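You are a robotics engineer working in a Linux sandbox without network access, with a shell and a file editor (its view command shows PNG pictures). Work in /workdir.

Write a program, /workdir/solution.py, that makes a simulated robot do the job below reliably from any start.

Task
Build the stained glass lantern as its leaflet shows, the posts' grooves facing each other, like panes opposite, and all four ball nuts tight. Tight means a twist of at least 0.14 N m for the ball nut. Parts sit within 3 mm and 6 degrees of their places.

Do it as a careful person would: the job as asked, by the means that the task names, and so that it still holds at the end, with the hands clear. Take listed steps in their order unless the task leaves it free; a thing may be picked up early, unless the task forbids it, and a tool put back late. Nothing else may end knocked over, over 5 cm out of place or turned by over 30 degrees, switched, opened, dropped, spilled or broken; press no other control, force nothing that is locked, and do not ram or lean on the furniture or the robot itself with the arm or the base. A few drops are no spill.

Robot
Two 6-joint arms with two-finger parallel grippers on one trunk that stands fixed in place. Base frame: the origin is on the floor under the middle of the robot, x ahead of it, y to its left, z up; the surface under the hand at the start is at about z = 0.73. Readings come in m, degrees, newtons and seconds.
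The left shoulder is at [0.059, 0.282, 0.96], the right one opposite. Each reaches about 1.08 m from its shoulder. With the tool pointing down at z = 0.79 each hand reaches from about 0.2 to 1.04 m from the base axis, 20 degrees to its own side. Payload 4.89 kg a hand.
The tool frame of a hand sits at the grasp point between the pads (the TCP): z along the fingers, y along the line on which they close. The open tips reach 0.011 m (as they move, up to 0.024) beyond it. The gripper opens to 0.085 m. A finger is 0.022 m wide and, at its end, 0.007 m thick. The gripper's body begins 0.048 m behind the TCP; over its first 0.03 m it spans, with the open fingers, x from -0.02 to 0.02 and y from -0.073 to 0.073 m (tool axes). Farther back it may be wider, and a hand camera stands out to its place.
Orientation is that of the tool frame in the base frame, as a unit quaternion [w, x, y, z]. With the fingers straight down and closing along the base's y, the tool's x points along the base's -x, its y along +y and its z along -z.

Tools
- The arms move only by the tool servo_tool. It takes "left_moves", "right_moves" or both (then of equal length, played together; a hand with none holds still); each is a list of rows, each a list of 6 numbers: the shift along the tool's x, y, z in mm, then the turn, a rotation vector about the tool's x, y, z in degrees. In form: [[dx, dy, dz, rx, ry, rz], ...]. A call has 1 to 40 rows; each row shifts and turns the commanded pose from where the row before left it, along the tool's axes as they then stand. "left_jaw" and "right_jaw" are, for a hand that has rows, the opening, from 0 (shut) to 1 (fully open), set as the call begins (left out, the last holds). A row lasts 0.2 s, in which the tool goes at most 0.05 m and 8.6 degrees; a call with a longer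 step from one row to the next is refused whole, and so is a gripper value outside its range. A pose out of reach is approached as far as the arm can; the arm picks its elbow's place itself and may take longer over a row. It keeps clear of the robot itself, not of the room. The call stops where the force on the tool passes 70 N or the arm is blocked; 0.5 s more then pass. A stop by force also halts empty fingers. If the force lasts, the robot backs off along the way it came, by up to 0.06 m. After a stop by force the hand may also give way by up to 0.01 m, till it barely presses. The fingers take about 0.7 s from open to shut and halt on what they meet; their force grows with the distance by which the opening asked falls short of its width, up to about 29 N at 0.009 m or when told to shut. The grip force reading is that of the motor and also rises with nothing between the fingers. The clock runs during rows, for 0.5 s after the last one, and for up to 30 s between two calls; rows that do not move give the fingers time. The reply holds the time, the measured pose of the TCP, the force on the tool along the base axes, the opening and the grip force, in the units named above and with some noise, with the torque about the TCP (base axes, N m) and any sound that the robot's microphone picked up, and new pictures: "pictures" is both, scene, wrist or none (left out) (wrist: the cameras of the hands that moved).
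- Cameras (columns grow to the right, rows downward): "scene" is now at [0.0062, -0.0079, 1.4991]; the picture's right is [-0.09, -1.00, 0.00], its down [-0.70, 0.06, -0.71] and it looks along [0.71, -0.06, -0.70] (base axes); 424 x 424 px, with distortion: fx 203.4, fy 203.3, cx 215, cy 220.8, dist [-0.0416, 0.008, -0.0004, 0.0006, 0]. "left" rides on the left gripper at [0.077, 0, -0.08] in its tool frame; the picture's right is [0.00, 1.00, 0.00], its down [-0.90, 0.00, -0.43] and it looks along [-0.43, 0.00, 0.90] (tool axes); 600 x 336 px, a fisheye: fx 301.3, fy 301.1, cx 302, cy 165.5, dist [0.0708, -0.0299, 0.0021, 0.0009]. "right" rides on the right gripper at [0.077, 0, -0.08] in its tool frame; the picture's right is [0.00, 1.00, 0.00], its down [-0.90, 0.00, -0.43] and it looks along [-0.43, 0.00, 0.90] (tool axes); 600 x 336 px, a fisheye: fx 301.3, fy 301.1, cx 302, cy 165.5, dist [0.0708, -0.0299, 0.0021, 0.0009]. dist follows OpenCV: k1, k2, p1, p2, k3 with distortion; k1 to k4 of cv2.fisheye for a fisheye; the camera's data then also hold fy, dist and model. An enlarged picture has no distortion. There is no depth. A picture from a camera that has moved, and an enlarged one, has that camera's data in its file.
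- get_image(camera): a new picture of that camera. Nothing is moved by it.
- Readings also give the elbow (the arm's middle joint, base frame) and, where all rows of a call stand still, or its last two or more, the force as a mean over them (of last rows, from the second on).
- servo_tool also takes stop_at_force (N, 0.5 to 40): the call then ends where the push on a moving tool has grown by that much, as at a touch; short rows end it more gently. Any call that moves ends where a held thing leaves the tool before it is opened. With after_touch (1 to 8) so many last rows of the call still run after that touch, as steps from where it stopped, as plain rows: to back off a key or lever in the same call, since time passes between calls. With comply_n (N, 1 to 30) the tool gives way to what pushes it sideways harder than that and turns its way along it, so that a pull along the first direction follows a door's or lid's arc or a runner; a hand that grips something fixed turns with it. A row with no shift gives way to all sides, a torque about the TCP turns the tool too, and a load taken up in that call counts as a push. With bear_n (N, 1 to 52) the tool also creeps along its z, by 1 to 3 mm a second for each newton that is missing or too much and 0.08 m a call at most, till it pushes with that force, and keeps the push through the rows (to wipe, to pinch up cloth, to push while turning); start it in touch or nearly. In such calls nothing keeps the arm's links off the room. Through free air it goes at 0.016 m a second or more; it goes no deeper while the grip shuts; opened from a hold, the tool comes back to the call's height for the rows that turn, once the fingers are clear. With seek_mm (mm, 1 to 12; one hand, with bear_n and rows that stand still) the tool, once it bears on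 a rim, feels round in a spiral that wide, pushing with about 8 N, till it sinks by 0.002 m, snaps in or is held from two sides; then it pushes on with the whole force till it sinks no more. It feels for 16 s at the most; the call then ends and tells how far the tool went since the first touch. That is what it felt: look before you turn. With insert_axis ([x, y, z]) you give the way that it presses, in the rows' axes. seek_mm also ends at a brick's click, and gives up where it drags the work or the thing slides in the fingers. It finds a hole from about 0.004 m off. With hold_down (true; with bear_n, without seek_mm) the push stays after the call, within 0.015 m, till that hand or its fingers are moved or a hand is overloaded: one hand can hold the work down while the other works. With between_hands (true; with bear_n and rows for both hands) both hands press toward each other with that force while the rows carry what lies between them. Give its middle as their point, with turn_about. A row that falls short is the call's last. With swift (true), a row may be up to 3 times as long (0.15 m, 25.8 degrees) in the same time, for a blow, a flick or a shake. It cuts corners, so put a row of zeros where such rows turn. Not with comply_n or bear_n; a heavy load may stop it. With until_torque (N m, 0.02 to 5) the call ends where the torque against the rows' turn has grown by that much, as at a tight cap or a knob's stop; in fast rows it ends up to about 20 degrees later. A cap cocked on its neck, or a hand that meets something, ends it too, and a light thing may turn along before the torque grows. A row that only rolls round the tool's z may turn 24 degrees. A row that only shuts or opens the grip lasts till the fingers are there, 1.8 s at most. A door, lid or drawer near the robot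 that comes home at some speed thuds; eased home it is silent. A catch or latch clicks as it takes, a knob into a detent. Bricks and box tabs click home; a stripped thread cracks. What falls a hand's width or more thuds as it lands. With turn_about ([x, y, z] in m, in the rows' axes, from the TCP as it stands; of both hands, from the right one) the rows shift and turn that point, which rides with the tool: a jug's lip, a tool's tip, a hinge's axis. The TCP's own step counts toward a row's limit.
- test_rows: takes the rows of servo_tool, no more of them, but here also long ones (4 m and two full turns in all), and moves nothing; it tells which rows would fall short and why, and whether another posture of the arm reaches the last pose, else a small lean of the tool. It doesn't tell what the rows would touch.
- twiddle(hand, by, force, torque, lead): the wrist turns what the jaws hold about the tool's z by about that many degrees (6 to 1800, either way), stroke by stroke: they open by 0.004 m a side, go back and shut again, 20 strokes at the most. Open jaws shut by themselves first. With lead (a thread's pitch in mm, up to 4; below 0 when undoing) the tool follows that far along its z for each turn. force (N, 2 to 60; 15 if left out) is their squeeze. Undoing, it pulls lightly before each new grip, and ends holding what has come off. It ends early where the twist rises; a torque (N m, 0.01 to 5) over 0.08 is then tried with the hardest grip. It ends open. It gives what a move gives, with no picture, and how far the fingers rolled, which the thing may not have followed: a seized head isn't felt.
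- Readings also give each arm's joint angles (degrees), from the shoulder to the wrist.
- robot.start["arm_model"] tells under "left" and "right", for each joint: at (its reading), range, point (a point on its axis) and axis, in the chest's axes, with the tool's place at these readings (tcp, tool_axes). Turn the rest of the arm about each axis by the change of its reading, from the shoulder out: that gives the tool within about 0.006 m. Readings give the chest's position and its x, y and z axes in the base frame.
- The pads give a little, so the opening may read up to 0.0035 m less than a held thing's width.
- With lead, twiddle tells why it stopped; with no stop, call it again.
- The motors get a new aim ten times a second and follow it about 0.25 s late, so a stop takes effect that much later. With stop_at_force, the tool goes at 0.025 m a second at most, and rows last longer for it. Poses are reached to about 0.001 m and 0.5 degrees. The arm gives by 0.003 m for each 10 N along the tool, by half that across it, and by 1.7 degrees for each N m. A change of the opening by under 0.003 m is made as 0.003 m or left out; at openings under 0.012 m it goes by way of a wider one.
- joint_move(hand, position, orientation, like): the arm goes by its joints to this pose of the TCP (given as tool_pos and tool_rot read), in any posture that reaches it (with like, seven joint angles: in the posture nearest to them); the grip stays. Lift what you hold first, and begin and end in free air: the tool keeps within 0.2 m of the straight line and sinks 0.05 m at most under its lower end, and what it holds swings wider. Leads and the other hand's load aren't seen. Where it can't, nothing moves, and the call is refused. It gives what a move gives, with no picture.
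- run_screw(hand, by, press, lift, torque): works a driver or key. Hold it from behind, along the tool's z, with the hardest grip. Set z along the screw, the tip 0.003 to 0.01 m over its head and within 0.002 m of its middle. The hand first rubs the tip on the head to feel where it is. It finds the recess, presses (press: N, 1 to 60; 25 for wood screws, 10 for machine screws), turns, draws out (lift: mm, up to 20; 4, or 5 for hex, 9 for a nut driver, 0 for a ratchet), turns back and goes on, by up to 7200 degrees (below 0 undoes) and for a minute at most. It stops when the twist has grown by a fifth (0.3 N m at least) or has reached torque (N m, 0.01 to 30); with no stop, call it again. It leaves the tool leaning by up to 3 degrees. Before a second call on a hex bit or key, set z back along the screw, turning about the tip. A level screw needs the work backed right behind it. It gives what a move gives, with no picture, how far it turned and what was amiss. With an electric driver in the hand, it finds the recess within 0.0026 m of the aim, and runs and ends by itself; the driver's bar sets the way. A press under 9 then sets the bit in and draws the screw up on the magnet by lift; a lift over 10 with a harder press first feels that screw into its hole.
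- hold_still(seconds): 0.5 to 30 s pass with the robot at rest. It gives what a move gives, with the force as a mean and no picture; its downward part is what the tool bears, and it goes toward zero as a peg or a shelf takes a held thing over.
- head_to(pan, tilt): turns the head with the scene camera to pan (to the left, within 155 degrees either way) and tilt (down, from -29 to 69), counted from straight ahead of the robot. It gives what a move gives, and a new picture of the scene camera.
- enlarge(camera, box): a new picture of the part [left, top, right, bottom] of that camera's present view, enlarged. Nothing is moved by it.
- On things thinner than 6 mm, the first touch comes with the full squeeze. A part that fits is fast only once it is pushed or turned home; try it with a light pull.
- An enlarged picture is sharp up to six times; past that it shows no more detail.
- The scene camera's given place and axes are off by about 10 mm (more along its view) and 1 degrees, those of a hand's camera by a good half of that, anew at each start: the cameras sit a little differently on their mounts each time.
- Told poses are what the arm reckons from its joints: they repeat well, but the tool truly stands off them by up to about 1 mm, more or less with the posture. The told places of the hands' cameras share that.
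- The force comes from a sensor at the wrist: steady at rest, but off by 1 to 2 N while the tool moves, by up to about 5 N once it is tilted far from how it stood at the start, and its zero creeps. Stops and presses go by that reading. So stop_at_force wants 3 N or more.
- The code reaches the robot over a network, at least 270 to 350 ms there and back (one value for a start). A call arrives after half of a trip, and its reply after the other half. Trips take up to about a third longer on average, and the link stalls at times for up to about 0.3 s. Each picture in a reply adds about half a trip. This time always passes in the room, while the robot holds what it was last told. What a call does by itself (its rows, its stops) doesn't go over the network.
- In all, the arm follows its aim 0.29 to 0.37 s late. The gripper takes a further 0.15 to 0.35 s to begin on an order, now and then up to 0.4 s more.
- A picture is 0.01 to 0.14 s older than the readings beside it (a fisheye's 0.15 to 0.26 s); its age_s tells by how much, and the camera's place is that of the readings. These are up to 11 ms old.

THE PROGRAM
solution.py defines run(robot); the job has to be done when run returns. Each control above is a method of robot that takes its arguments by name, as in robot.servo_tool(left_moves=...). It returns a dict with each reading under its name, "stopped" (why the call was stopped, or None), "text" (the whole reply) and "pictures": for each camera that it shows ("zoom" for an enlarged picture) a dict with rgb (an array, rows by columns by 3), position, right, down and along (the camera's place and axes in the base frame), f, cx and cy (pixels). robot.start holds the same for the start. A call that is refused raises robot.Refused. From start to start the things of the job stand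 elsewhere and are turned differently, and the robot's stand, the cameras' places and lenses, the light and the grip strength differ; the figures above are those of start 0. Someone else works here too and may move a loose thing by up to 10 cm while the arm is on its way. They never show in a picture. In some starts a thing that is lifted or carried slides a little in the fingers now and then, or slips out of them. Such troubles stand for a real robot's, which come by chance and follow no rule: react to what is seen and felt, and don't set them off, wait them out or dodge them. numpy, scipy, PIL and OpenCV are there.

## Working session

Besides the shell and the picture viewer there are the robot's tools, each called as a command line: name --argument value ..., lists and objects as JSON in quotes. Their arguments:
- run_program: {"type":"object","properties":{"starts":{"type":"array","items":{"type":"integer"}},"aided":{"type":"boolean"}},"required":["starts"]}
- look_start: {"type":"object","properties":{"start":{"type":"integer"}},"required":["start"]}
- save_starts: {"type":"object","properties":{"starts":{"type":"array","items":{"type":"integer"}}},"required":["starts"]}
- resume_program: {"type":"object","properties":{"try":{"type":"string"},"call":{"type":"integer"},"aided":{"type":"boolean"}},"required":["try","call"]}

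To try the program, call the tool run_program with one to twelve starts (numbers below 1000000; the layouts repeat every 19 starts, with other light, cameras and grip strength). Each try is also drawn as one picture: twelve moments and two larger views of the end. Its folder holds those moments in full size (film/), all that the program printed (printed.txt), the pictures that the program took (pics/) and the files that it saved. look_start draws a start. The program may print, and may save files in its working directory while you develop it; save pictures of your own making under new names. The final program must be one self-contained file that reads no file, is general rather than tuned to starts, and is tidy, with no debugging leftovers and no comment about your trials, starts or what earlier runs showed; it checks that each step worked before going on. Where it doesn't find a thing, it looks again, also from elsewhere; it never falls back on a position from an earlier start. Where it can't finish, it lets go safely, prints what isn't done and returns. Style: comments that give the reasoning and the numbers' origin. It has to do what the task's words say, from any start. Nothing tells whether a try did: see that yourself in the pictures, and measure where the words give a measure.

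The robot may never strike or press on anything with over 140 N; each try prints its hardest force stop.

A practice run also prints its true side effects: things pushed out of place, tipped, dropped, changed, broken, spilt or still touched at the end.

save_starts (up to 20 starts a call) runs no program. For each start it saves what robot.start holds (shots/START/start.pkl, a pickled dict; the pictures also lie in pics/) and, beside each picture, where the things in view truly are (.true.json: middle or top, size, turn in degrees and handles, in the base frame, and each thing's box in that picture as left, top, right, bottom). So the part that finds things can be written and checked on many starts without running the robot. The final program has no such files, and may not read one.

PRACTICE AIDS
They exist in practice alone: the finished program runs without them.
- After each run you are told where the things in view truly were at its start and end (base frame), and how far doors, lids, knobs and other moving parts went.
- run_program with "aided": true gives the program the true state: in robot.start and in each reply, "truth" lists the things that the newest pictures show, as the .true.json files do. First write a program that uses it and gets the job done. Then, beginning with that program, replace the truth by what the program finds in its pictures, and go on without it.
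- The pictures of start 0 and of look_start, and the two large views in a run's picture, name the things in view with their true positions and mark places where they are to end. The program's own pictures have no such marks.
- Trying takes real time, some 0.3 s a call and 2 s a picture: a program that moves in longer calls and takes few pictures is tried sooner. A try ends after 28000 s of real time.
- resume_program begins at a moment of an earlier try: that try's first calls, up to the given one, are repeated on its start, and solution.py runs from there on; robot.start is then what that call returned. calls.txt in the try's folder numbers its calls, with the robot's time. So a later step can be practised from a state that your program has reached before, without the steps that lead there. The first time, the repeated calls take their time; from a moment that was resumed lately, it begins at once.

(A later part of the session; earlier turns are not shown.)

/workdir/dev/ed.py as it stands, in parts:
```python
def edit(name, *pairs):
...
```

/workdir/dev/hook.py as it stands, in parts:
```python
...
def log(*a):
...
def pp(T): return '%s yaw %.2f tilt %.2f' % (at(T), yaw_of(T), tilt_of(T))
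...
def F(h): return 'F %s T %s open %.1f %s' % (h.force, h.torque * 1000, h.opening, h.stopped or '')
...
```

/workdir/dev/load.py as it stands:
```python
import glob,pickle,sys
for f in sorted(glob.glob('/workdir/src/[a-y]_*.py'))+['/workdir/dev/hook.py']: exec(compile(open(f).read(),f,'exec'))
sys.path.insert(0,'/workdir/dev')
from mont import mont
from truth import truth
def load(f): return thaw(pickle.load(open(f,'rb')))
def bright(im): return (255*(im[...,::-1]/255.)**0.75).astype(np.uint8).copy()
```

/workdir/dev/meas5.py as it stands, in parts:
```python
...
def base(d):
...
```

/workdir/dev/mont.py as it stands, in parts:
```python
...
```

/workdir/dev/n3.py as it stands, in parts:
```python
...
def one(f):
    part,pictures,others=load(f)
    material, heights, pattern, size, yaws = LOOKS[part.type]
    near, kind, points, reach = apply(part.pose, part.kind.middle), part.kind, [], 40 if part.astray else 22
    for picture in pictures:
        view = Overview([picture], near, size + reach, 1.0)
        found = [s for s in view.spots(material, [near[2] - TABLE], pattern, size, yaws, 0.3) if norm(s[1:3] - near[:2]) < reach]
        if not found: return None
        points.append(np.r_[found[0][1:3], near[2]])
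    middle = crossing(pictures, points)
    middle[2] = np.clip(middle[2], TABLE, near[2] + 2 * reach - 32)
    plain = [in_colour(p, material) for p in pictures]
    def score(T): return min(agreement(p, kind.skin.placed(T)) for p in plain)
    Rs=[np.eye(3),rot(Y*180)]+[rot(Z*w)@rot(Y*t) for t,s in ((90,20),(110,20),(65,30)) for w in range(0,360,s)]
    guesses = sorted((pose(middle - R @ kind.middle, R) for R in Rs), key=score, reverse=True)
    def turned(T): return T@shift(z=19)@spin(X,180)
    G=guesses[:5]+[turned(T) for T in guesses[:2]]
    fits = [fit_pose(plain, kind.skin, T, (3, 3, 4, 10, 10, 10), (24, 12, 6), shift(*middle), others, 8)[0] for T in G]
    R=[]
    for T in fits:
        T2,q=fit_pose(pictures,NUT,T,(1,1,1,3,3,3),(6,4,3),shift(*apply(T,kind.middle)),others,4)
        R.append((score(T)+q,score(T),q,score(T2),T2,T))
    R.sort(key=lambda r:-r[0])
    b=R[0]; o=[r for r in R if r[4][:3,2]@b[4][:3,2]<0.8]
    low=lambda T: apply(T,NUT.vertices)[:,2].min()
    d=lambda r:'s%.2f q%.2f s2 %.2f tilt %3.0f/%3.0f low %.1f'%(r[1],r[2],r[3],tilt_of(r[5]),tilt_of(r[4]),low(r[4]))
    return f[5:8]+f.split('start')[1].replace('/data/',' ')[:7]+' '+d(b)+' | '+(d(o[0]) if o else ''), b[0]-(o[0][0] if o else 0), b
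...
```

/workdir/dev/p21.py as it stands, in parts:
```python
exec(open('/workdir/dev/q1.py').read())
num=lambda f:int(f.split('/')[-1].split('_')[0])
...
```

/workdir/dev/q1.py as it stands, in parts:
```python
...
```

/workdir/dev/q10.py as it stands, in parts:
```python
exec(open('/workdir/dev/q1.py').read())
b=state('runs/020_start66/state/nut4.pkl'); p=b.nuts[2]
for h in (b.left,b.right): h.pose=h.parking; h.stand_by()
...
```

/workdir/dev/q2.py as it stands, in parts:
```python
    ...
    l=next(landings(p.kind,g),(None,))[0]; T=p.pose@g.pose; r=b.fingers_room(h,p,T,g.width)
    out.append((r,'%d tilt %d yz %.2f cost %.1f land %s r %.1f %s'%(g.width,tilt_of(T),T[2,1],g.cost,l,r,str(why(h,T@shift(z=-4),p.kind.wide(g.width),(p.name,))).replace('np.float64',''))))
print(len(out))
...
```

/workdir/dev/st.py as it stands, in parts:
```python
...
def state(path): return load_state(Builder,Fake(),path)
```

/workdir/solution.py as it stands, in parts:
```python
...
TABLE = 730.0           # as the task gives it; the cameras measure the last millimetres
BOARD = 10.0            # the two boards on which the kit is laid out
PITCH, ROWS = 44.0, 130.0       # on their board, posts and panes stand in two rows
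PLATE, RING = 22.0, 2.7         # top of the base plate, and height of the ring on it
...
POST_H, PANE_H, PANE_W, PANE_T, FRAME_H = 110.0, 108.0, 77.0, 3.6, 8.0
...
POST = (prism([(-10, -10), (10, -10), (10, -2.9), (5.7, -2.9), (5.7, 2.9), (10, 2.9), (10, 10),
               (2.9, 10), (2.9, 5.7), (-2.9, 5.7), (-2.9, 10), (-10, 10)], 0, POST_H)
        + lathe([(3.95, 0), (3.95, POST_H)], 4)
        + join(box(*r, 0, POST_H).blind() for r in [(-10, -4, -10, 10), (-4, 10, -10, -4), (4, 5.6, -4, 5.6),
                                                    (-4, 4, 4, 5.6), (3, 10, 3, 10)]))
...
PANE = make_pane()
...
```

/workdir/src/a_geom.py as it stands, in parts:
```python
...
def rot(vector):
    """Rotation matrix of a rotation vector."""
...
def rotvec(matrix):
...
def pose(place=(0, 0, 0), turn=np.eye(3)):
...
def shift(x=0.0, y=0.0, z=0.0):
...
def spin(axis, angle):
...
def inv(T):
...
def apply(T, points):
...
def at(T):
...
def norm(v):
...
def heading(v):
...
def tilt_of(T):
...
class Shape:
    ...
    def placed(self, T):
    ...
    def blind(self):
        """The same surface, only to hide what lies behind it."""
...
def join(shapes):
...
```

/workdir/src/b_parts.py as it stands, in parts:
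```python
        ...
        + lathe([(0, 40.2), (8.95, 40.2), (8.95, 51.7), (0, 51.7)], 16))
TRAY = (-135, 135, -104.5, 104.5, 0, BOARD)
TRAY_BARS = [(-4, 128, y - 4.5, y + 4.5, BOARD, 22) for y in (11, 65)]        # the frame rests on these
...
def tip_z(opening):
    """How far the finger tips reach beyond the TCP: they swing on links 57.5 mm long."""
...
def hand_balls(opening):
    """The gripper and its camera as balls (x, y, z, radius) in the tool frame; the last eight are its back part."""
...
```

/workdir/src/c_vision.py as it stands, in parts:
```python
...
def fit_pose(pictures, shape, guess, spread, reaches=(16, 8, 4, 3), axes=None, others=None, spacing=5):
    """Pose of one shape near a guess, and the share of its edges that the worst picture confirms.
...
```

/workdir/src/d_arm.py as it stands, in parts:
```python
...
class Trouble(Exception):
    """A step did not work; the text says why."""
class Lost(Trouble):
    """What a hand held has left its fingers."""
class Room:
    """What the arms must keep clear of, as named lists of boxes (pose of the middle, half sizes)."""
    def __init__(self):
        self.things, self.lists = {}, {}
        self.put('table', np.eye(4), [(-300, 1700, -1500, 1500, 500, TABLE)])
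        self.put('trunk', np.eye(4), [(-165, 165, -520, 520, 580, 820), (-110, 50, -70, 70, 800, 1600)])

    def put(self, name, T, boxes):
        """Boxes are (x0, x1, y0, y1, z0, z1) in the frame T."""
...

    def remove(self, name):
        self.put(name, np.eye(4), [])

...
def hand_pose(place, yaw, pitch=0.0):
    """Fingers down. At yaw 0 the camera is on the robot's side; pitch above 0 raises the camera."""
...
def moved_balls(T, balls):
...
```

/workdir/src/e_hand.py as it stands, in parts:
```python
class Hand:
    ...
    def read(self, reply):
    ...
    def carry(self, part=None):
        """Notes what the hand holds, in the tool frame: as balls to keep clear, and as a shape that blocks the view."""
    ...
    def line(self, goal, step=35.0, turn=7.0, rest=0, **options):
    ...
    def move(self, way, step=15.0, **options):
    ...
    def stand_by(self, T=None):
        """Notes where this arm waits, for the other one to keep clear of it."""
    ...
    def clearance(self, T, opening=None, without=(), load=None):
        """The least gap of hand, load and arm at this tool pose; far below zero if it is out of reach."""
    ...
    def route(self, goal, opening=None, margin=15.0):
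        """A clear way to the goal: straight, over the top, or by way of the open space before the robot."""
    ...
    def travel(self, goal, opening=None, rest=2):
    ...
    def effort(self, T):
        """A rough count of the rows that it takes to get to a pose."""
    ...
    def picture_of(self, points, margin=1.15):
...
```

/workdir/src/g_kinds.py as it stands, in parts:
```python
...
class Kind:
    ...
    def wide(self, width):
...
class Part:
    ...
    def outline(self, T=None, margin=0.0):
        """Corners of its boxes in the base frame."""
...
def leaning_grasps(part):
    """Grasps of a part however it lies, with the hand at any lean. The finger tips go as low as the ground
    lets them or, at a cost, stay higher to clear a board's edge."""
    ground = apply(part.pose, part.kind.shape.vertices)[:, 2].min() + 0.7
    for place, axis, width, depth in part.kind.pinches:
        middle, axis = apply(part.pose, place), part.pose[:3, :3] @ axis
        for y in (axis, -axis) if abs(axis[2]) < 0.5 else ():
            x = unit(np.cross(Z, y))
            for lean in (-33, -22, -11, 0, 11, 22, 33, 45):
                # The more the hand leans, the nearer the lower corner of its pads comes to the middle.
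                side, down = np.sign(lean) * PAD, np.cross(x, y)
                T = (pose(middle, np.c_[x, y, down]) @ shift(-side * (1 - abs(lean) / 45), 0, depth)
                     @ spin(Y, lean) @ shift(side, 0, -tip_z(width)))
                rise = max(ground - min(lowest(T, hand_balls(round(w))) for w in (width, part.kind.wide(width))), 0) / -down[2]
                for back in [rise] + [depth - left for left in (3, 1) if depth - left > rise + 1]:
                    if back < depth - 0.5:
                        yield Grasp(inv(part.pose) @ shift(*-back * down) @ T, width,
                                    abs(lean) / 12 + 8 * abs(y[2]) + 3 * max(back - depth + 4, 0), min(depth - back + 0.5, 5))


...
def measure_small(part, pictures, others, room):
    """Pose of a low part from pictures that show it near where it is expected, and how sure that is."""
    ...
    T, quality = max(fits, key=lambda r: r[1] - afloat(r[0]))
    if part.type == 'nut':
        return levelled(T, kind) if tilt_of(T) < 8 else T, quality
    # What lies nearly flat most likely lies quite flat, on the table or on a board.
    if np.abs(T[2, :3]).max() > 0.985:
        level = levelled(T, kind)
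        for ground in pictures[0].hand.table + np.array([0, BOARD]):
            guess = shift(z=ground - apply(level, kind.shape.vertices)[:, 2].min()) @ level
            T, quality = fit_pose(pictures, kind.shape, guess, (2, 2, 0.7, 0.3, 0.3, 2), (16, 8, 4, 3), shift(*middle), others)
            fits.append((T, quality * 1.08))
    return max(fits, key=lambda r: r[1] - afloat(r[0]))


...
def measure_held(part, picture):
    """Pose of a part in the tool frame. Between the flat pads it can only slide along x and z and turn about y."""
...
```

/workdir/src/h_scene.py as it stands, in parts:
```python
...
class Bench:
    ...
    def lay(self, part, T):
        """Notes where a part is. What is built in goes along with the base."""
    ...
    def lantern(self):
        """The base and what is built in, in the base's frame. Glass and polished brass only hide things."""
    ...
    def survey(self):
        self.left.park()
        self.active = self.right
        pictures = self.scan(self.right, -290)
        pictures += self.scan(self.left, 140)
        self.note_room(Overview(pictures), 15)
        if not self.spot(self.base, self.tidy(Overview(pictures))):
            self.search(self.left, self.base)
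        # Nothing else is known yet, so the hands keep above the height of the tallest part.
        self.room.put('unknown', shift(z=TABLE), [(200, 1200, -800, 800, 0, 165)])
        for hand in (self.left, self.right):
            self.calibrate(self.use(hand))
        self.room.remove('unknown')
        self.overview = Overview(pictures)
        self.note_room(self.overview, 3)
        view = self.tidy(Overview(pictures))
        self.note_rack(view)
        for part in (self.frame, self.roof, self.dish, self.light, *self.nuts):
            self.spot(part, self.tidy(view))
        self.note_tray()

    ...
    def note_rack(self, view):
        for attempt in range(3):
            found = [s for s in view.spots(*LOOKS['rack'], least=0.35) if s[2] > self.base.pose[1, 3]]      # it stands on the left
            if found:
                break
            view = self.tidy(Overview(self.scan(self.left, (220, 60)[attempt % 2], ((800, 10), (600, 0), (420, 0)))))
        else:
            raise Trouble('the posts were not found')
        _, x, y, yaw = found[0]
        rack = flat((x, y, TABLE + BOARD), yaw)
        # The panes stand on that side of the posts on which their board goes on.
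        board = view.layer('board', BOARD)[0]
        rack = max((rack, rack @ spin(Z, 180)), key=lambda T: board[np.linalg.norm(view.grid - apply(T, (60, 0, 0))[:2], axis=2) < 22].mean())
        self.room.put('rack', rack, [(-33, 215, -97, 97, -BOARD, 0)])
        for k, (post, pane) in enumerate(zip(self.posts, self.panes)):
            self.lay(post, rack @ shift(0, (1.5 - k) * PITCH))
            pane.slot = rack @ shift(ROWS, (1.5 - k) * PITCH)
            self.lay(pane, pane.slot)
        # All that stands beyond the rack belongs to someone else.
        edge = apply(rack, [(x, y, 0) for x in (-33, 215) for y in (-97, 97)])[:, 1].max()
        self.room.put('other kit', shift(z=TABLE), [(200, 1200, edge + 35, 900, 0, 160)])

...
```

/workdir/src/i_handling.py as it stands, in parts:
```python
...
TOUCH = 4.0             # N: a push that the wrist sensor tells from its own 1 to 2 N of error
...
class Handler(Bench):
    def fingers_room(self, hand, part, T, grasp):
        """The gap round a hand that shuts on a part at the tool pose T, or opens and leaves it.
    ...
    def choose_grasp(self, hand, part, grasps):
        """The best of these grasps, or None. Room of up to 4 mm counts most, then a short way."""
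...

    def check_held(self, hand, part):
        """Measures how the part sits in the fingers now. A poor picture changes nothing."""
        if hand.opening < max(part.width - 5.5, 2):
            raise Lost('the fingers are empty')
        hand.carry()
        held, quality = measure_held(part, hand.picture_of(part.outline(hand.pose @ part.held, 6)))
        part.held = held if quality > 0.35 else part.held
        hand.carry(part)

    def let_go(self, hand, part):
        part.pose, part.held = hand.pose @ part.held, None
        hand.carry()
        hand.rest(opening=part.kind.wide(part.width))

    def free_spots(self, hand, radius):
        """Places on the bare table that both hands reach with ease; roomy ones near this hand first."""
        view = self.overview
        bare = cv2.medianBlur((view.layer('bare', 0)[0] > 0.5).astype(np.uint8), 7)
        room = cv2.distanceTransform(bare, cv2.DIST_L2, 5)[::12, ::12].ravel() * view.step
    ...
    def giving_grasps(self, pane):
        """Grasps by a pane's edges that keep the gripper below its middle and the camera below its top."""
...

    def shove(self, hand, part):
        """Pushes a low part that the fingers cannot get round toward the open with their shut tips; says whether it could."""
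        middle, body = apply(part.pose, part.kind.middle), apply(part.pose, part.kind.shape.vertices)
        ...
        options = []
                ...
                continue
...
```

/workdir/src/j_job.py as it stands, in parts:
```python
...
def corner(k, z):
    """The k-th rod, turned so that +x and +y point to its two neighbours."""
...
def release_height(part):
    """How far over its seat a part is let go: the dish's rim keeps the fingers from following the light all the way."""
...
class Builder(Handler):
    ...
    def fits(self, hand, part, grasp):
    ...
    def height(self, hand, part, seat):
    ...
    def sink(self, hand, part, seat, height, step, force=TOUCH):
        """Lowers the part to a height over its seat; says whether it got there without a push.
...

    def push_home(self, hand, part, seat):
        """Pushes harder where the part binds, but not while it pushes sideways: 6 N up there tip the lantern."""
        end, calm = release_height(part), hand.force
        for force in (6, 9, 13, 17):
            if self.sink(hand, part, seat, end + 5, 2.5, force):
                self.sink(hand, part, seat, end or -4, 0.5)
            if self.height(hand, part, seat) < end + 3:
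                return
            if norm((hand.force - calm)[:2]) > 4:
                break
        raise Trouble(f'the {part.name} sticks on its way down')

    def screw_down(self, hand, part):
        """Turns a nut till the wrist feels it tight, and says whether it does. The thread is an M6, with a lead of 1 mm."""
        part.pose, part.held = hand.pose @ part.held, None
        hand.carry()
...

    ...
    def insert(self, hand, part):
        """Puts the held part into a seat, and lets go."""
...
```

```bash
cd /workdir; ls runs/020_start64 runs/020_start64/state; cat runs/020_start64/printed.txt | head -20; grep -h "sits post" runs/019*/log.txt runs/020*/log.txt | head -80 | awk '{print}' | cut -c1-100; cat dev/st.py; cat dev/p22.py
```

```text
runs/020_start64:
calls.txt
data
film
film.png
log.txt
ov
pics
printed.txt
solution.py
state

runs/020_start64/state:
dish.pkl
light.pkl
pane1.pkl
pane2.pkl
pane3.pkl
post1.pkl
post2.pkl
post3.pkl
post4.pkl
survey.pkl
pane 4: dropped for a test
pane 4: the pane 4 does not come to lie well
pane 4: the pane 4 does not come to lie well
pane 4: the pane 4 does not come to lie well
pane 4: the pane 4 does not come to lie well
pane 4: the pane 4 does not come to lie well
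pane 4: the pane 4 does not come to lie well
Stopped: the pane 4 could not be built in.
Not built in: pane 4, frame, nut 1, nut 2, nut 3, nut 4, roof.
 sits post 1 q 0.92 [-0.33  0.56 -0.64] [0.05 0.01 0.07]
 sits post 2 q 0.96 [-0.59 -0.45 -0.92] [-0.06  0.14  0.17]
 sits post 3 q 0.89 [-0.06 -0.38 -0.56] [ 0.04 -0.13  0.11]
 sits post 4 q 0.93 [ 0.35 -1.   -1.64] [-0.   0.  -0.2]
 sits post 1 q 0.89 [-0.28 -0.83 -1.86] [ 0.2   0.01 -0.2 ]
 sits post 2 q 0.88 [-0.66  0.34 -1.23] [-0.05 -0.07 -0.08]
 sits post 3 q 0.93 [ 0.64 -0.4  -0.57] [0.09 0.19 0.1 ]
 sits post 4 q 0.89 [ 0.54 -0.77 -1.84] [ 0.14  0.06 -0.  ]
 sits post 1 q 0.89 [-0.26 -0.97 -2.  ] [ 0.17 -0.03  0.2 ]
 sits post 2 q 0.95 [-0.55 -0.48 -1.46] [-0.06 -0.05  0.28]
 sits post 3 q 0.89 [ 0.62 -0.31 -0.69] [ 0.    0.02 -0.01]
 sits post 4 q 0.95 [-0.05 -0.67 -1.7 ] [ 0.02 -0.03 -0.05]
 sits post 1 q 0.93 [-0.51  0.57 -0.9 ] [ 0.07 -0.01  0.24]
 sits post 2 q 0.96 [ 0.54  0.36 -0.87] [ 0.1   0.07 -0.07]
 sits post 3 q 0.91 [ 0.41 -0.22 -0.28] [ 0.11 -0.21  0.45]
 sits post 4 q 0.92 [-0.65  0.   -1.08] [-0.1   0.14  0.39]
 sits post 1 q 0.93 [-0.11  0.32 -0.29] [ 0.07  0.01 -0.11]
 sits post 2 q 0.91 [ 0.23 -0.3  -0.95] [0.08 0.25 0.38]
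 sits post 3 q 0.93 [-0.5   0.25 -2.08] [ 0.09 -0.33  0.17]
 sits post 4 q 0.93 [-0.32 -0.35 -0.97] [ 0.07 -0.13 -0.5 ]
 sits post 1 q 0.95 [ 0.27 -1.09 -1.92] [ 0.18  0.01 -0.13]
 sits post 2 q 0.92 [ 0.39 -0.02 -0.96] [ 0.06  0.06 -0.07]
 sits post 3 q 0.96 [-1.09 -0.06 -1.27] [-0.01 -0.26 -0.59]
 sits post 4 q 0.93 [-0.3  -0.99 -0.96] [ 0.13  0.1  -0.18]
 sits post 1 q 0.94 [-0.81 -0.42 -1.63] [ 0.05 -0.04  0.43]
 sits post 2 q 0.95 [-0.9  -0.16 -1.71] [-0.02 -0.02  0.02]
 sits post 3 q 0.94 [-0.98  0.08 -2.49] [ 0.01 -0.21 -0.52]
 sits post 4 q 0.97 [-0.09 -0.9  -1.62] [ 0.04 -0.07 -0.18]
 sits post 1 q 0.92 [-0.29  0.69 -1.15] [ 0.04 -0.04  0.53]
 sits post 2 q 0.90 [ 0.61 -0.04 -0.89] [-0.04  0.18  0.39]
 sits post 3 q 0.92 [-0.26 -0.84 -1.38] [ 0.26 -0.04  0.04]
 sits post 4 q 0.84 [-0.55 -0.49 -0.74] [-0.08  0.02  0.04]
 sits post 1 q 0.95 [-0.35  0.43 -0.48] [ 0.1  -0.04 -0.19]
 sits post 2 q 0.92 [ 0.64 -0.35 -0.71] [-0.    0.16  0.34]
 sits post 3 q 0.84 [-0.37 -0.63 -1.43] [ 0.24 -0.05  0.25]
 sits post 4 q 0.92 [ 0.06 -0.72 -1.36] [-0.01  0.03 -0.34]
 sits post 1 q 0.95 [-0.36  0.54 -1.  ] [ 0.01 -0.02  0.06]
 sits post 2 q 0.94 [ 0.81  0.47 -1.14] [0.04 0.13 0.08]
 sits post 3 q 0.91 [-0.28 -1.05 -0.76] [ 0.13 -0.06  0.19]
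 sits post 4 q 0.93 [-0.17 -0.91 -1.43] [ 0.07 -0.01 -0.06]
 sits post 1 q 0.95 [-0.31  0.57 -0.42] [ 0.15 -0.02  0.34]
 sits post 2 q 0.93 [ 0.6  -0.42 -0.54] [-0.    0.23  0.54]
 sits post 3 q 0.90 [-0.95 -0.91 -1.65] [ 0.19 -0.15  0.12]
 sits post 4 q 0.92 [-0.26 -0.16 -1.05] [-0.   -0.16 -0.52]
 sits post 1 q 0.98 [-0.28  0.67 -1.14] [ 0.05 -0.04  0.2 ]
 sits post 2 q 0.94 [ 0.74  0.18 -1.53] [-0.    0.16 -0.09]
 sits post 3 q 0.94 [-0.34 -1.17 -1.1 ] [ 0.14 -0.07 -0.14]
 sits post 4 q 0.97 [ 0.09 -0.24 -1.31] [-0.09 -0.05 -0.18]
 sits post 1 q 0.93 [ 0.34  0.19 -1.03] [ 0.09 -0.01  0.21]
 sits post 2 q 0.88 [-0.41  0.18 -1.26] [ 0.09 -0.    0.24]
 sits post 3 q 0.95 [ 0.24  0.61 -0.33] [0.08 0.1  0.49]
 sits post 4 q 0.93 [ 0.43 -0.87 -1.24] [ 0.17 -0.11 -0.11]
 sits post 1 q 0.93 [-0.34  0.7  -1.04] [ 0.05 -0.04  0.16]
 sits post 2 q 0.87 [-0.66 -0.4  -1.65] [-0.01 -0.05  0.05]
 sits post 3 q 0.89 [ 0.54  0.38 -0.58] [ 0.04 -0.11 -0.1 ]
 sits post 4 q 0.88 [ 0.24 -0.55 -0.99] [-0.03 -0.16  0.  ]
 sits post 1 q 0.93 [-0.4   0.51 -0.51] [ 0.01  0.05 -0.35]
 sits post 2 q 0.90 [-0.68 -0.11 -1.37] [-0.07  0.03 -0.27]
 sits post 3 q 0.91 [ 0.59  0.1  -0.85] [ 0.07  0.02 -0.3 ]
 sits post 4 q 0.87 [-0.12 -0.75 -1.2 ] [-0.02 -0.03 -0.31]
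 sits post 1 q 0.91 [-0.27 -0.92 -1.85] [ 0.19 -0.06 -0.19]
 sits post 2 q 0.88 [ 0.56  0.07 -0.66] [-0.    0.12  0.32]
 sits post 3 q 0.93 [-0.72  0.32 -1.86] [ 0.08 -0.16 -0.21]
 sits post 4 q 0.97 [-0.23 -0.76 -1.15] [ 0.06 -0.18 -0.06]
 sits post 1 q 0.92 [-0.43 -0.41 -1.97] [ 0.2  -0.01  0.27]
 sits post 2 q 0.90 [ 0.66 -0.3  -1.06] [ 0.01  0.25 -0.41]
 sits post 3 q 0.90 [-0.07  0.07  0.1 ] [ 0.11 -0.17 -0.61]
 sits post 4 q 0.90 [-0.48 -0.47 -0.77] [-0.02 -0.14 -0.59]
exec(open('/workdir/dev/load.py').read())
class Fake:
    Refused=Exception
    def __init__(s): s.start=pickle.load(open('/workdir/shots/0/start.pkl','rb'))
def state(path): return load_state(Builder,Fake(),path)
exec(open('/workdir/dev/load.py').read())
num=lambda f:int(f.split('/')[-1].split('_')[0])
for d in ('020_start58','020_start59','019_start39','019_start40'):
  n=0
  for f in sorted(glob.glob(f'runs/{d}/data/*_m_pane*'),key=num):
    D=load(f)
    if len(D)<4 or n>1: continue
    part,P,others,things=D; room=Room(); room.things=things; T,q=measure_small(part,P,others,room); n+=1
    L=levelled(T,part.kind); L=shift(z=P[0].hand.table-apply(L,PANE.vertices)[:,2].min())@L
    def shape(x): return Shape(PANE.vertices+np.c_[np.sign(PANE.vertices[:,0])*x[3],0*PANE.vertices[:,0],np.sign(PANE.vertices[:,2]-54)*x[4]],PANE.faces,PANE.edges).placed(shift(x[0],x[1])@L@spin(Y,x[2]))
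    x,q2=fit(P,lambda x:[(shape(x)+p.cover()).placed(inv(p.camera)) for p in P],(2,2,2,1,1),(16,8,4,3))
    T3,q3=fit_pose(P,PANE,L,(2,2,0.05,0.05,0.05,2),(16,8,4,3),shift(*at(L)),others)
    print(d,'table %.1f'%P[0].hand.table,pp(T),'q%.2f'%q,'sizefit',x[3:],q2,'fixed z q%.2f'%q3)
```

```bash
cd /workdir; cat dev/load.py; cat > dev/p23.py <<'EOF'
exec(open('/workdir/dev/load.py').read())
num=lambda f:int(f.split('/')[-1].split('_')[0])
import sys
for d in sorted(glob.glob('runs/019*')+glob.glob('runs/020*')):
    fs=sorted(glob.glob(d+'/data/*'),key=num)
    fr=[f for f in fs if '_m_frame' in f]
    last=num(fr[0]) if fr else 1e9
    L=[f for f in fs if '_lantern' in f and num(f)<last][-3:]
    out=[]
    for f in L:
        P,shape,guess=load(f)
        T,q=fit_pose(P,shape,guess,(2,2,1,.15,.15,1),(24,12,6,3))
        row=[]
        for k in range(4):
            S=T@corner(k,PLATE)
            oth=join([POST.blind().placed(T@corner(j,PLATE)) for j in range(4) if j!=k])
            R,q=max((fit_pose(P,POST,S@spin(Z,a),(0.7,0.7,0.5,0.2,0.2,4),(10,5,3,3),S,oth) for a in (-5,0,5)),key=lambda r:r[1])
            row.append('%5.1f(%.2f)'%(rotvec(inv(S)@R)[2],q))
        out.append(' '.join(row))
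    print(d[5:],' | '.join(out[-2:]))
EOF
timeout 550 python3 dev/p23.py
```

```text
import glob,pickle,sys
for f in sorted(glob.glob('/workdir/src/[a-y]_*.py'))+['/workdir/dev/hook.py']: exec(compile(open(f).read(),f,'exec'))
sys.path.insert(0,'/workdir/dev')
from mont import mont
from truth import truth
def load(f): return thaw(pickle.load(open(f,'rb')))
def bright(im): return (255*(im[...,::-1]/255.)**0.75).astype(np.uint8).copy()
019_start38  -0.1(0.58)  -1.4(0.96)  -0.3(0.88)   0.7(0.82) |   1.3(0.55)  -0.4(0.85)  -0.4(0.86)   0.6(0.78)
019_start39   0.9(0.79)  -1.2(0.93)  -2.3(0.89)   1.2(0.80) |   0.8(0.76)   1.9(0.77)  -0.5(0.88)   0.9(0.81)
019_start40  -0.6(0.97)   0.5(0.79)   0.9(0.79)   0.0(0.87) |  -0.4(0.88)  -0.6(0.72)   1.1(0.75)   1.3(0.84)
019_start41   0.5(0.59)   0.8(0.81)   0.6(0.88)   2.1(0.92) |  -1.8(0.53)   0.7(0.79)   0.7(0.86)  -0.4(0.85)
019_start42  -1.4(0.88)   1.5(0.53)   2.6(0.77)   0.2(0.89) |   1.0(0.80)  -6.9(0.50)   2.6(0.72)   0.1(0.79)
019_start44   0.2(0.93)   1.5(0.55)  -0.5(0.80)  -0.6(0.88) |   0.9(0.86)  -0.5(0.60)  -0.5(0.77)  -1.0(0.83)
019_start46  -1.1(0.65)   1.2(0.81)  -0.3(0.91)  -0.1(0.97) |  -2.6(0.63)   1.1(0.80)   0.8(0.88)  -0.7(0.86)
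019_start48   0.4(1.00)   3.6(0.55)  -0.9(0.77)   0.2(0.91) |  -0.4(0.81)  -2.6(0.53)  -1.0(0.74)   0.7(0.86)
019_start52  -0.2(0.68)   2.1(0.93)  -0.4(0.90)   0.1(0.79) |   1.0(0.64)   1.0(0.86)  -0.4(0.86)   0.1(0.81)
019_start54  -0.3(0.95)  -1.1(0.62)   0.2(0.82)  -0.3(0.93) |   1.4(0.87)  -2.2(0.62)   0.1(0.79)  -3.5(0.85)
020_start42  -1.5(0.87)   0.2(0.56)   0.4(0.76)   0.4(0.87) |  -0.1(0.80)  -0.5(0.54)   0.5(0.74)   1.8(0.81)
020_start46   1.8(0.58)   3.0(0.82)   0.3(0.90)  -2.9(0.96) |  -2.9(0.57)   3.2(0.79)   0.1(0.82)  -0.1(0.83)
020_start58   0.3(0.95)  -0.6(0.66)  -0.1(0.83)  -0.2(0.92) |  -0.1(0.84)  -1.6(0.71)  -0.1(0.81)   0.4(0.84)
020_start59  -0.1(0.92)   0.4(0.59)   0.4(0.80)   1.3(0.84) |  -0.6(0.76)  -4.0(0.52)   0.3(0.80)   1.3(0.83)
020_start62  -0.2(0.75)   0.3(0.77)   0.2(0.86)   2.7(0.87) |  -1.3(0.69)   0.7(0.74)   0.7(0.84)  -5.1(0.82)
020_start63 
020_start64   5.1(0.90)   0.2(0.78)   0.7(0.78)  -0.1(0.89) |   1.2(0.78)  -0.8(0.83)   0.9(0.72)   0.3(0.84)
020_start66   0.9(0.90)  -1.6(0.61)  -0.9(0.81)  -0.2(0.85) |  -0.5(0.80)  -1.9(0.61)  -0.8(0.80)  -0.3(0.83)
```

```bash
cd /workdir; cp -r src /tmp/src_before_021; cat > /tmp/e1.py <<'EOF'
import sys; sys.path.insert(0,'dev'); from ed import edit
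s=open('src/i_handling.py').read()
i=s.index('    def shove(self, hand, part):')
s=s[:i]+'''    def shoving_poses(self, part, way):
        """(cost, tool pose) from which the shut finger tips can move a part this way. A small part is pushed from
        behind. A pane is too thin for that, so they bear on its face and drag it."""
        middle, body = apply(part.pose, part.kind.middle), apply(part.pose, part.kind.shape.vertices)
        for lean, yaw in product((0 * Y, -20 * Y, -35 * Y, -25 * X, 25 * X), range(0, 360, 90)):
            T = pose((0, 0, 0), rot(lean)) @ hand_pose((0, 0, 0), heading(way) + yaw) @ shift(z=-tip_z(0))
            balls = moved_balls(T, hand_balls(0))
            low = balls[:, 2] - balls[:, 3]
            if part.type == 'pane':
                for x, z in product((0, -20, 20), (0, -30, 30)):
                    spot = apply(part.pose, (x, 0, PANE_H / 2 + z))
                    yield norm(lean) / 4 + np.hypot(x, z) / 5, shift(*spot + Z * (8 - low.min())) @ T
            else:
                for tips in (body[:, 2].min() + 2, middle[2] + 2, body[:, 2].max() - 4):
                    front = (balls[:, :3] @ way + balls[:, 3])[low - low.min() < body[:, 2].max() - tips].max()
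                    behind = middle - way * (((middle - body) @ way).max() + front + 3)
                    yield norm(lean) / 4 + abs(tips - middle[2]), shift(*behind[:2], tips - low.min()) @ T

    def shove(self, hand, part, far=48):
        """Moves a low part that the fingers cannot get round toward the open; says whether it could."""
        balls, options = moved_balls(part.pose, part.kind.balls * [1, 1, 1, 0.7]), []
        for way in (rot(Z * angle) @ X for angle in range(0, 360, 15)):
            gaps = [self.room.gaps(moved_balls(shift(*way * k + 2 * Z), balls), ('table', part.name)).min() for k in range(0, far, 9)]
            if min(gaps) > min(gaps[0], 3) - 1:
                options += [(cost + hand.effort(T) / 10 - min(gaps[-1], 40), T, way) for cost, T in self.shoving_poses(part, way)
                            if hand.clearance(T, 0, (part.name,)) > 1.5]
        for _, start, way in sorted(options, key=lambda option: option[0]):
            if hand.route(shift(z=30) @ start) and all(hand.clearance(shift(*way * far * k + up * Z) @ start, 0, (part.name,)) > 1.5
                                                       for k, up in ((0.33, 0), (0.67, 0), (1, 0), (1, 30))):
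                hand.travel(shift(z=30) @ start, 0, 4)
                if hand.line(start, 3, stop_at_force=TOUCH):
                    hand.move(2 * Z)
                elif part.type != 'pane':
                    hand.move(far * way, 4, rest=1, stop_at_force=2 * TOUCH)
                elif hand.move(-14 * Z, 0.5, stop_at_force=3):
                    hand.move(far * way, 2, bear_n=TOUCH)
                log(' shoved', way, F(hand))
                self.lay(part, shift(*way * max((at(hand.pose) - at(start)) @ way, 0)) @ part.pose)
                part.astray = True
                hand.move(30 * Z - 3 * way)
                return True
        return False
'''
open('src/i_handling.py','w').write(s)
edit('i', ('    def check_held(self, hand, part):', '    def let_go('), '''    def check_held(self, hand, part):
        """Measures how the part sits in the fingers now. A poor picture changes nothing."""
        if hand.opening < max(part.width - 5.5, 2):
            raise Lost('the fingers are empty')
        seen = [(part.held, 0)]
        for side in (12, -24, 0):
            hand.carry()
            held, quality = measure_held(part, hand.picture_of(part.outline(hand.pose @ part.held, 6)))
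            hand.carry(part)
            # What lies behind a pane can feign its ends, so a slide counts once it shows before a second background.
            alike = [q for other, q in seen if part.width != PANE_T or norm(at(held) - at(other)) < 2.5]
            if alike:
                part.held = held if max(quality, *alike) > 0.35 else part.held
                return hand.carry(part)
            seen.append((held, quality))
            hand.move(side * hand.pose[:3, 1] + 8 * Z, rest=3)

''')
edit('j', ('    def push_home(self', '    def screw_down('), '''    def push_home(self, hand, part, seat):
        """Pushes harder where the part binds, but first gives way to the side: 6 N up there tip the lantern."""
        end, calm = release_height(part), hand.force
        for force in (6, 6, 9, 13, 17):
            if self.sink(hand, part, seat, end + 5, 2.5, force):
                self.sink(hand, part, seat, end or -4, 0.5)
            if self.height(hand, part, seat) < end + 3:
                return
            if norm((hand.force - calm)[:2]) > 2:
                hand.move((hand.force - calm) * [0.15, 0.15, 0] + Z, rest=3)
            if norm((hand.force - calm)[:2]) > 4:
                break
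        raise Trouble(f'the {part.name} sticks on its way down')

''')
edit('h', "        self.room.put('rack', rack, [(-33, 215, -97, 97, -BOARD, 0)])\n", "        self.room.put('rack', rack, RACK)\n",
 "        edge = apply(rack, [(x, y, 0) for x in (-33, 215) for y in (-97, 97)])[:, 1].max()", "        edge = apply(rack, [(x, y, 0) for x in RACK[0][:2] for y in RACK[0][2:4]])[:, 1].max()",
 "        self.room.remove('unknown')\n", "        self.room.remove('unknown')\n        self.room.put_table(min(self.left.table, self.right.table) - 0.5)\n")
edit('d', "        self.put('table', np.eye(4), [(-300, 1700, -1500, 1500, 500, TABLE)])\n", "        self.put_table(TABLE)\n",
 "    def remove(self, name):", "    def put_table(self, height):\n        self.put('table', np.eye(4), [(-300, 1700, -1500, 1500, 500, height)])\n\n    def remove(self, name):")
edit('b', "TRAY = (-135,", "# The board of the posts, from their row, and on it the rails between which the panes stand.\nRACK = [(-33, 215, -97, 97, -BOARD, 0)] + [(ROWS - 30, ROWS + 30, k * PITCH - 9, k * PITCH + 9, 0, 15) for k in (-1.5, -0.5, 0.5, 1.5)]\nTRAY = (-135,")
edit('g', "            T, quality = fit_pose(pictures, kind.shape, guess, (2, 2, 0.7, 0.3, 0.3, 2), (16, 8, 4, 3), shift(*middle), others)\n            fits.append((T, quality * 1.08))",
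 "            # A pane's leads look a little short, which the fit would make up for by sinking it into the table.\n            free, bonus = (0.05, 1.15) if part.type == 'pane' else (1, 1.08)\n            T, quality = fit_pose(pictures, kind.shape, guess, (2, 2, 0.7 * free, 0.3 * free, 0.3 * free, 2), (16, 8, 4, 3),\n                                  shift(*middle), others)\n            fits.append((T, quality * bonus))",
 "    ground = apply(part.pose, part.kind.shape.vertices)[:, 2].min() + 0.7\n", "    ground = apply(part.pose, part.kind.shape.vertices)[:, 2].min() + (-0.3 if part.type == 'pane' else 0.7)\n")
EOF
python3 /tmp/e1.py; sed -n 1,30p src/a_geom.py
```

```text
from collections import namedtuple
from copy import copy
from functools import lru_cache

import cv2
import numpy as np
from scipy.spatial.transform import Rotation

# ---------------------------------------------------------------- geometry
# Lengths are in mm and angles in degrees throughout. A pose is a 4 x 4 matrix.

X, Y, Z = np.eye(3)


def rot(vector):
    """Rotation matrix of a rotation vector."""
    return cv2.Rodrigues(np.radians(np.asarray(vector, float)))[0]


def rotvec(matrix):
    return Rotation.from_matrix(matrix[:3, :3]).as_rotvec(degrees=True)


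def pose(place=(0, 0, 0), turn=np.eye(3)):
    out = np.eye(4)
    out[:3, :3], out[:3, 3] = turn[:3, :3], place
    return out


def shift(x=0.0, y=0.0, z=0.0):
```

```bash
cd /workdir; sed -i 's/^from functools import lru_cache/from functools import lru_cache\nfrom itertools import product/' src/a_geom.py; cat > dev/q11.py <<'EOF'
exec(open('/workdir/dev/q1.py').read())
import time
num=lambda f:int(f.split('/')[-1].split('_')[0])
class Go(Exception): pass
def dry(b,h,p):
    def travel(T,*a): print('   start',pp(T),T[:3,2].round(2)); raise Go
    h.travel=travel; t=time.time()
    try: print('  ',h.side,b.shove(h,p))
    except Go: 
        import sys; tb=sys.exc_info()[2]
        while tb.tb_next and tb.tb_frame.f_code.co_name!='shove': tb=tb.tb_next
        print('  ',h.side,'way',tb.tb_frame.f_locals['way'],len(tb.tb_frame.f_locals['options']))
    print('   %.1fs'%(time.time()-t))
def home(b):
    for h in (b.left,b.right): h.pose=h.parking; h.stand_by()
b=state('runs/020_start66/state/nut4.pkl'); p=b.nuts[2]; home(b); print(pp(p.pose))
for h in (b.right,b.left): dry(b,h,p)
for d,st,k in (('020_start64','pane3',3),('020_start62','pane1',1)):
    b=state(f'runs/{d}/state/{st}.pkl'); home(b)
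    rack=b.room.things['rack'][0][0]@shift(-91,0,5); b.room.put('rack',rack,RACK); b.room.put_table(min(b.left.table,b.right.table)-.5)
    fs=[f for f in sorted(glob.glob(f'runs/{d}/data/*_m_pane{k+1}*'),key=num) if len(load(f))==4]
    for f in fs[:3]:
        part,P,others,things=load(f); room=Room(); room.things=things; room.put('rack',rack,RACK); room.put_table(min(b.left.table,b.right.table)-.5)
        T,q=measure_small(part,P,others,room); print(d,pp(T),'normal',T[:3,1].round(2),'q%.2f'%q, 'low %.1f'%apply(T,PANE.vertices)[:,2].min())
    p=b.panes[k]; b.room.things=room.things; b.room.lists={}; p.astray=True; b.lay(p,T)
    for h in (b.right,b.left):
        print('  give',h.side,b.choose_grasp(h,p,b.giving_grasps(p)) is not None); dry(b,h,p)
EOF
timeout 550 python3 dev/q11.py
```

```text
[ 715.09 -311.1   740.03] yaw 22.12 tilt 89.62
   start [ 687.95 -305.74  798.38] yaw 148.43 tilt 160.00 [ 0.34 -0.   -0.94]
   right way [ 0.87 -0.5   0.  ] 239
   0.9s
   left False
   5.6s
020_start64 [573.77  29.91 753.26] yaw 87.29 tilt 90.02 normal [0.02 0.51 0.86] q0.90 low 732.8
020_start64 [636.92  24.76 753.12] yaw -92.69 tilt 89.93 normal [0.03 0.51 0.86] q0.00 low 732.7
020_start64 [636.92  24.76 753.12] yaw -92.69 tilt 89.93 normal [0.03 0.51 0.86] q0.00 low 732.7
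  give right False
   right False
   0.0s
  give left False
   left False
   0.0s
020_start62 [783.34  76.12 745.42] yaw 95.58 tilt 89.48 normal [ 0.03 -0.36  0.93] q0.80 low 730.5
020_start62 [784.59  76.33 745.27] yaw 95.99 tilt 90.52 normal [ 0.05 -0.38  0.92] q0.79 low 728.6
020_start62 [783.38  75.96 744.81] yaw 95.72 tilt 89.64 normal [ 0.03 -0.35  0.94] q0.87 low 730.0
  give right False
   right False
   0.0s
  give left False
   left False
   0.0s
```

```bash
cd /workdir; python3 dev/mont.py /tmp/m.png 3 0.5 $(ls runs/020_start64/ov/*_pane4* | tail -2) $(ls runs/020_start62/ov/*_pane2* | tail -2) $(ls runs/020_start66/ov/*_nut3* | tail -2); cat >> dev/q11.py <<'EOF'
    balls=moved_balls(p.pose,p.kind.balls*[1,1,1,.7])
    for a in range(0,360,30):
        way=rot(Z*a)@X; print(a,np.array([b.room.gaps(moved_balls(shift(*way*k+2*Z),balls),('table',p.name)).min() for k in range(0,48,9)]).round(1))
    print('base',pp(b.base.pose),'rack',pp(rack))
EOF
sed -i 's/for f in fs\[:3\]/for f in fs[:1]/' dev/q11.py; timeout 550 python3 dev/q11.py | tail -42
```

```text
020_start64 [573.77  29.91 753.26] yaw 87.29 tilt 90.02 normal [0.02 0.51 0.86] q0.90 low 732.8
  give right False
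   start [619.64  27.34 815.69] yaw -90.00 tilt 160.00 [ 0.34  0.   -0.94]
   right way [-1.  0.  0.] 441
   1.2s
  give left False
   start [619.64  27.34 815.69] yaw 90.00 tilt 160.00 [ 0.34 -0.   -0.94]
   left way [-1.  0.  0.] 449
   1.2s
0 [ -4.5  -4.7  -4.7  -8.7  -5.2 -10.7]
30 [-4.5 -4.7 -4.7 -4.7 -4.7 -4.7]
60 [-4.5 -4.7 -4.7 -4.7 -4.7 -5.5]
90 [-4.5 -4.7 -4.7 -4.7 -5.5 -5.5]
120 [-4.5 -4.7 -4.7 -4.7 -4.7 -5.5]
150 [-4.5 -4.7 -4.7 -4.7 -4.7 -4.7]
180 [-4.5 -3.5 -2.6 -1.6 -0.7  0.2]
210 [-4.5 -3.1 -6.8 -5.  -6.4 -4.8]
240 [-4.5 -4.5 -5.6 -8.9 -6.7 -5.2]
270 [ -4.5  -6.2  -7.6 -10.6  -6.9 -10.7]
300 [ -4.5  -5.6  -5.8  -7.2  -7.3 -10.5]
330 [-4.5 -2.5 -5.6 -5.7 -8.8 -6.9]
base [668.88 -57.01 731.49] yaw 7.26 tilt 0.08 rack [536. 166. 740.] yaw -6.00 tilt 0.00
020_start62 [783.34  76.12 745.42] yaw 95.58 tilt 89.48 normal [ 0.03 -0.36  0.93] q0.80 low 730.5
  give right False
   right False
   0.0s
  give left False
   left False
   0.0s
0 [  4.1   4.2   4.4   1.1  -6.7 -13.8]
30 [ 4.1  3.1 -0.5 -2.8 -2.8 -8.9]
60 [ 4.1 -0.5 -1.1 -1.4 -3.2 -6.3]
90 [ 4.1 -2.2 -1.1 -1.1 -6.3 -5.2]
120 [ 4.1 -1.4 -1.1 -3.1 -6.3 -5.9]
150 [ 4.1  1.5 -3.4 -1.1 -1.  -1.6]
180 [ 4.1  4.1  4.1  3.9  2.9 -0.3]
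210 [ 4.1  5.2  5.4  0.6 -1.7 -3.9]
240 [ 4.1  6.1 -2.2 -4.8 -4.8 -4.9]
270 [ 4.1  3.8 -4.6 -4.6 -5.1 -5.3]
300 [ 4.1  3.8 -2.2 -4.5 -5.1 -5.5]
330 [ 4.1  6.3  2.3 -1.5 -4.4 -9.7]
base [678.62 -20.78 730.39] yaw 86.42 tilt 0.02 rack [652. 172. 740.] yaw 6.00 tilt 0.00
```

View /tmp/m.png

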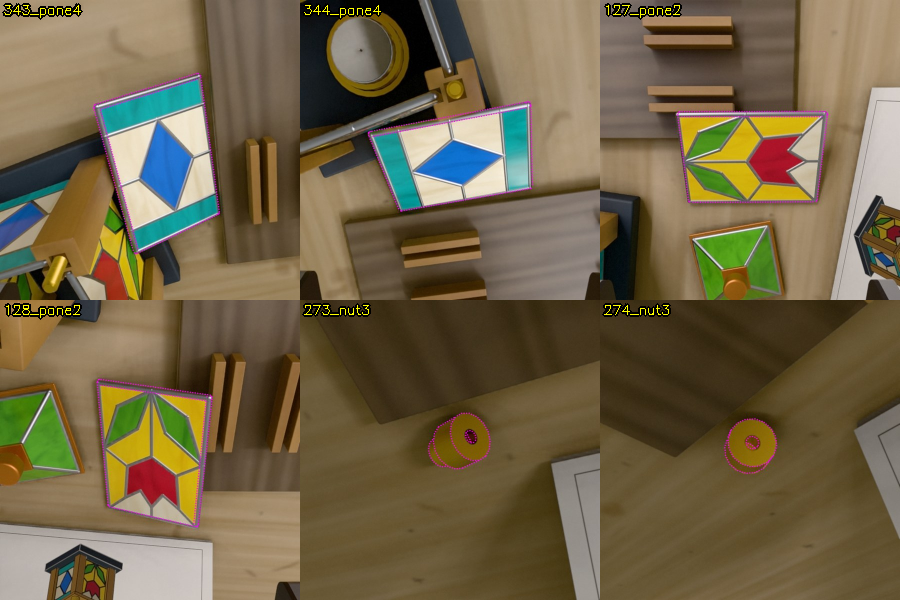

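```bash
cd /workdir; cat > /tmp/e2.py <<'EOF'
import sys; sys.path.insert(0,'dev'); from ed import edit
s=open('src/i_handling.py').read()
i=s.index('    def shove(self, hand, part')
s=s[:i]+'''    def shove(self, hand, part):
        """Moves a low part that the fingers cannot get round to where there is more room beside it and over it;
        says whether it could."""
        balls, options = moved_balls(part.pose, part.kind.balls * [1, 1, 1, 0.7]), []
        for way in (rot(Z * angle) @ X for angle in range(0, 360, 15)):
            gaps, ends = [], []
            for far in range(0, 100 if part.type == 'pane' else 55, 9):
                gaps.append(self.room.gaps(moved_balls(shift(*way * far + 2 * Z), balls), ('table', part.name)).min())
                if gaps[-1] < min(gaps[0], 3) - 1:
                    break
                air = self.room.gaps(np.r_[apply(part.pose, part.kind.middle) + way * far + 150 * Z, 0][None], ('table',))[0]
                ends += [(min(gaps[-1], 25) + min(air, 120) / 2, far)] * (far > 20)
            if ends:
                room, far = max(ends)
                options += [(cost + hand.effort(T) / 10 - room, T, way, far) for cost, T in self.shoving_poses(part, way)
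                            if hand.clearance(T, 0, (part.name,)) > 1.5]
        for _, start, way, far in sorted(options, key=lambda option: option[0]):
            if (all(hand.clearance(shift(*way * far * k + up * Z) @ start, 0, (part.name,)) > 1.5
                    for k, up in ((0.25, 0), (0.5, 0), (0.75, 0), (1, 0), (1, 30))) and hand.route(shift(z=30) @ start)):
                hand.travel(shift(z=30) @ start, 0, 4)
                if hand.line(start, 3, stop_at_force=TOUCH):
                    hand.move(2 * Z)
                elif part.type != 'pane':
                    hand.move(far * way, 4, rest=1, stop_at_force=2 * TOUCH)
                elif hand.move(-14 * Z, 0.5, stop_at_force=3):
                    hand.move(far * way, 2.5, bear_n=TOUCH)
                log(' shoved', way, far, F(hand))
                self.lay(part, shift(*way * max((at(hand.pose) - at(start)) @ way, 0)) @ part.pose)
                part.astray = True
                hand.move(30 * Z - 3 * way)
                return True
        return False
'''
open('src/i_handling.py','w').write(s)
EOF
python3 /tmp/e2.py; python3 - <<'EOF'
s=open('/workdir/dev/q11.py').read()
s=s[:s.index("    balls=moved_balls(p.pose")]
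s=s.replace("len(tb.tb_frame.f_locals['options']))","tb.tb_frame.f_locals['far'],len(tb.tb_frame.f_locals['options']))\n        L=tb.tb_frame.f_locals; P=p.pose; b.lay(p,shift(*L['way']*(L['far']-3))@P); print('   then',[b.choose_grasp(g,p,list(leaning_grasps(p))) is not None for g in (b.left,b.right)]); b.lay(p,P)")
open('/workdir/dev/q11.py','w').write(s)
EOF
timeout 550 python3 dev/q11.py
```

```text
[ 715.09 -311.1   740.03] yaw 22.12 tilt 89.62
   start [ 705.06 -299.86  798.18] yaw -164.08 tilt 160.00 [ 0.34  0.   -0.94]
   right way [ 0.26 -0.97  0.  ] 54 287
   then [False, True]
   1.5s
   left False
   0.4s
020_start64 [573.77  29.91 753.26] yaw 87.29 tilt 90.02 normal [0.02 0.51 0.86] q0.90 low 732.8
  give right False
   start [619.64  27.34 815.69] yaw -90.00 tilt 160.00 [ 0.34  0.   -0.94]
   right way [-1.  0.  0.] 99 845
   then [False, False]
   2.5s
  give left False
   start [619.64  27.34 815.69] yaw 90.00 tilt 160.00 [ 0.34 -0.   -0.94]
   left way [-1.  0.  0.] 99 842
   then [False, False]
   2.3s
020_start62 [783.34  76.12 745.42] yaw 95.58 tilt 89.48 normal [ 0.03 -0.36  0.93] q0.80 low 730.5
  give right False
   start [838.91  62.6  800.36] yaw -75.00 tilt 180.00 [-0.  0. -1.]
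   right way [-0.97 -0.26  0.  ] 27 89
   then [False, False]
   0.5s
  give left False
   start [837.1   81.18 807.53] yaw 105.00 tilt 180.00 [ 0. -0. -1.]
   left way [-0.97 -0.26  0.  ] 27 114
   then [False, False]
   0.6s
```

```bash
cd /workdir; cat > dev/q12.py <<'EOF'
src=open('/workdir/dev/q11.py').read(); exec(src[:src.index("b=state('runs/020_start66")])
d,st,k='020_start62','pane1',1
b=state(f'runs/{d}/state/{st}.pkl'); home(b)
rack=b.room.things['rack'][0][0]@shift(-91,0,5)
f=[f for f in sorted(glob.glob(f'runs/{d}/data/*_m_pane{k+1}*'),key=num) if len(load(f))==4][2]
part,P,others,things=load(f); room=Room(); room.things=things; room.put('rack',rack,RACK); room.put_table(min(b.left.table,b.right.table)-.5)
T,q=measure_small(part,P,others,room); p=b.panes[k]; b.room.things=room.things; b.room.lists={}; p.astray=True; b.lay(p,T)
for rem in (0,1):
  if rem: b.room.remove('roof'); print('no roof')
  for h in (b.right,b.left):
    out=[]
    for g in leaning_grasps(p):
        W=p.pose@g.pose
        out.append((round(b.fingers_room(h,p,W,g),1),h.side,g.width,str(at(g.pose).round()),'%.0f'%tilt_of(W),str(W[:3,2].round(1)),'%.1f'%g.spare,round(h.clearance(shift(z=40)@W,g.width,(p.name,))),why(h,W@shift(z=-min(g.spare,4)),p.kind.wide(g.width),(p.name,))))
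    for o in sorted(out,reverse=True)[:4]: print(*o)
    print(b.choose_grasp(h,p,b.giving_grasps(p)) is not None)
EOF
timeout 550 python3 dev/q12.py | sed 's/np.float64//g'
```

```text
False
False
no roof
False
False
```

```bash
cd /workdir; cat >> dev/q12.py <<'EOF'
print(pp(p.pose), p.pose[:3,:3].round(2), apply(p.pose,PANE.vertices)[:,2].min())
EOF
timeout 550 python3 dev/q12.py | sed 's/np.float64//g'
```

```text
False
False
no roof
False
False
[783.38  75.96 744.81] yaw 95.72 tilt 89.64 [[-0.09  0.03  1.  ]
 [ 0.93 -0.35  0.1 ]
 [ 0.35  0.94  0.01]] 730.0361368083957
```

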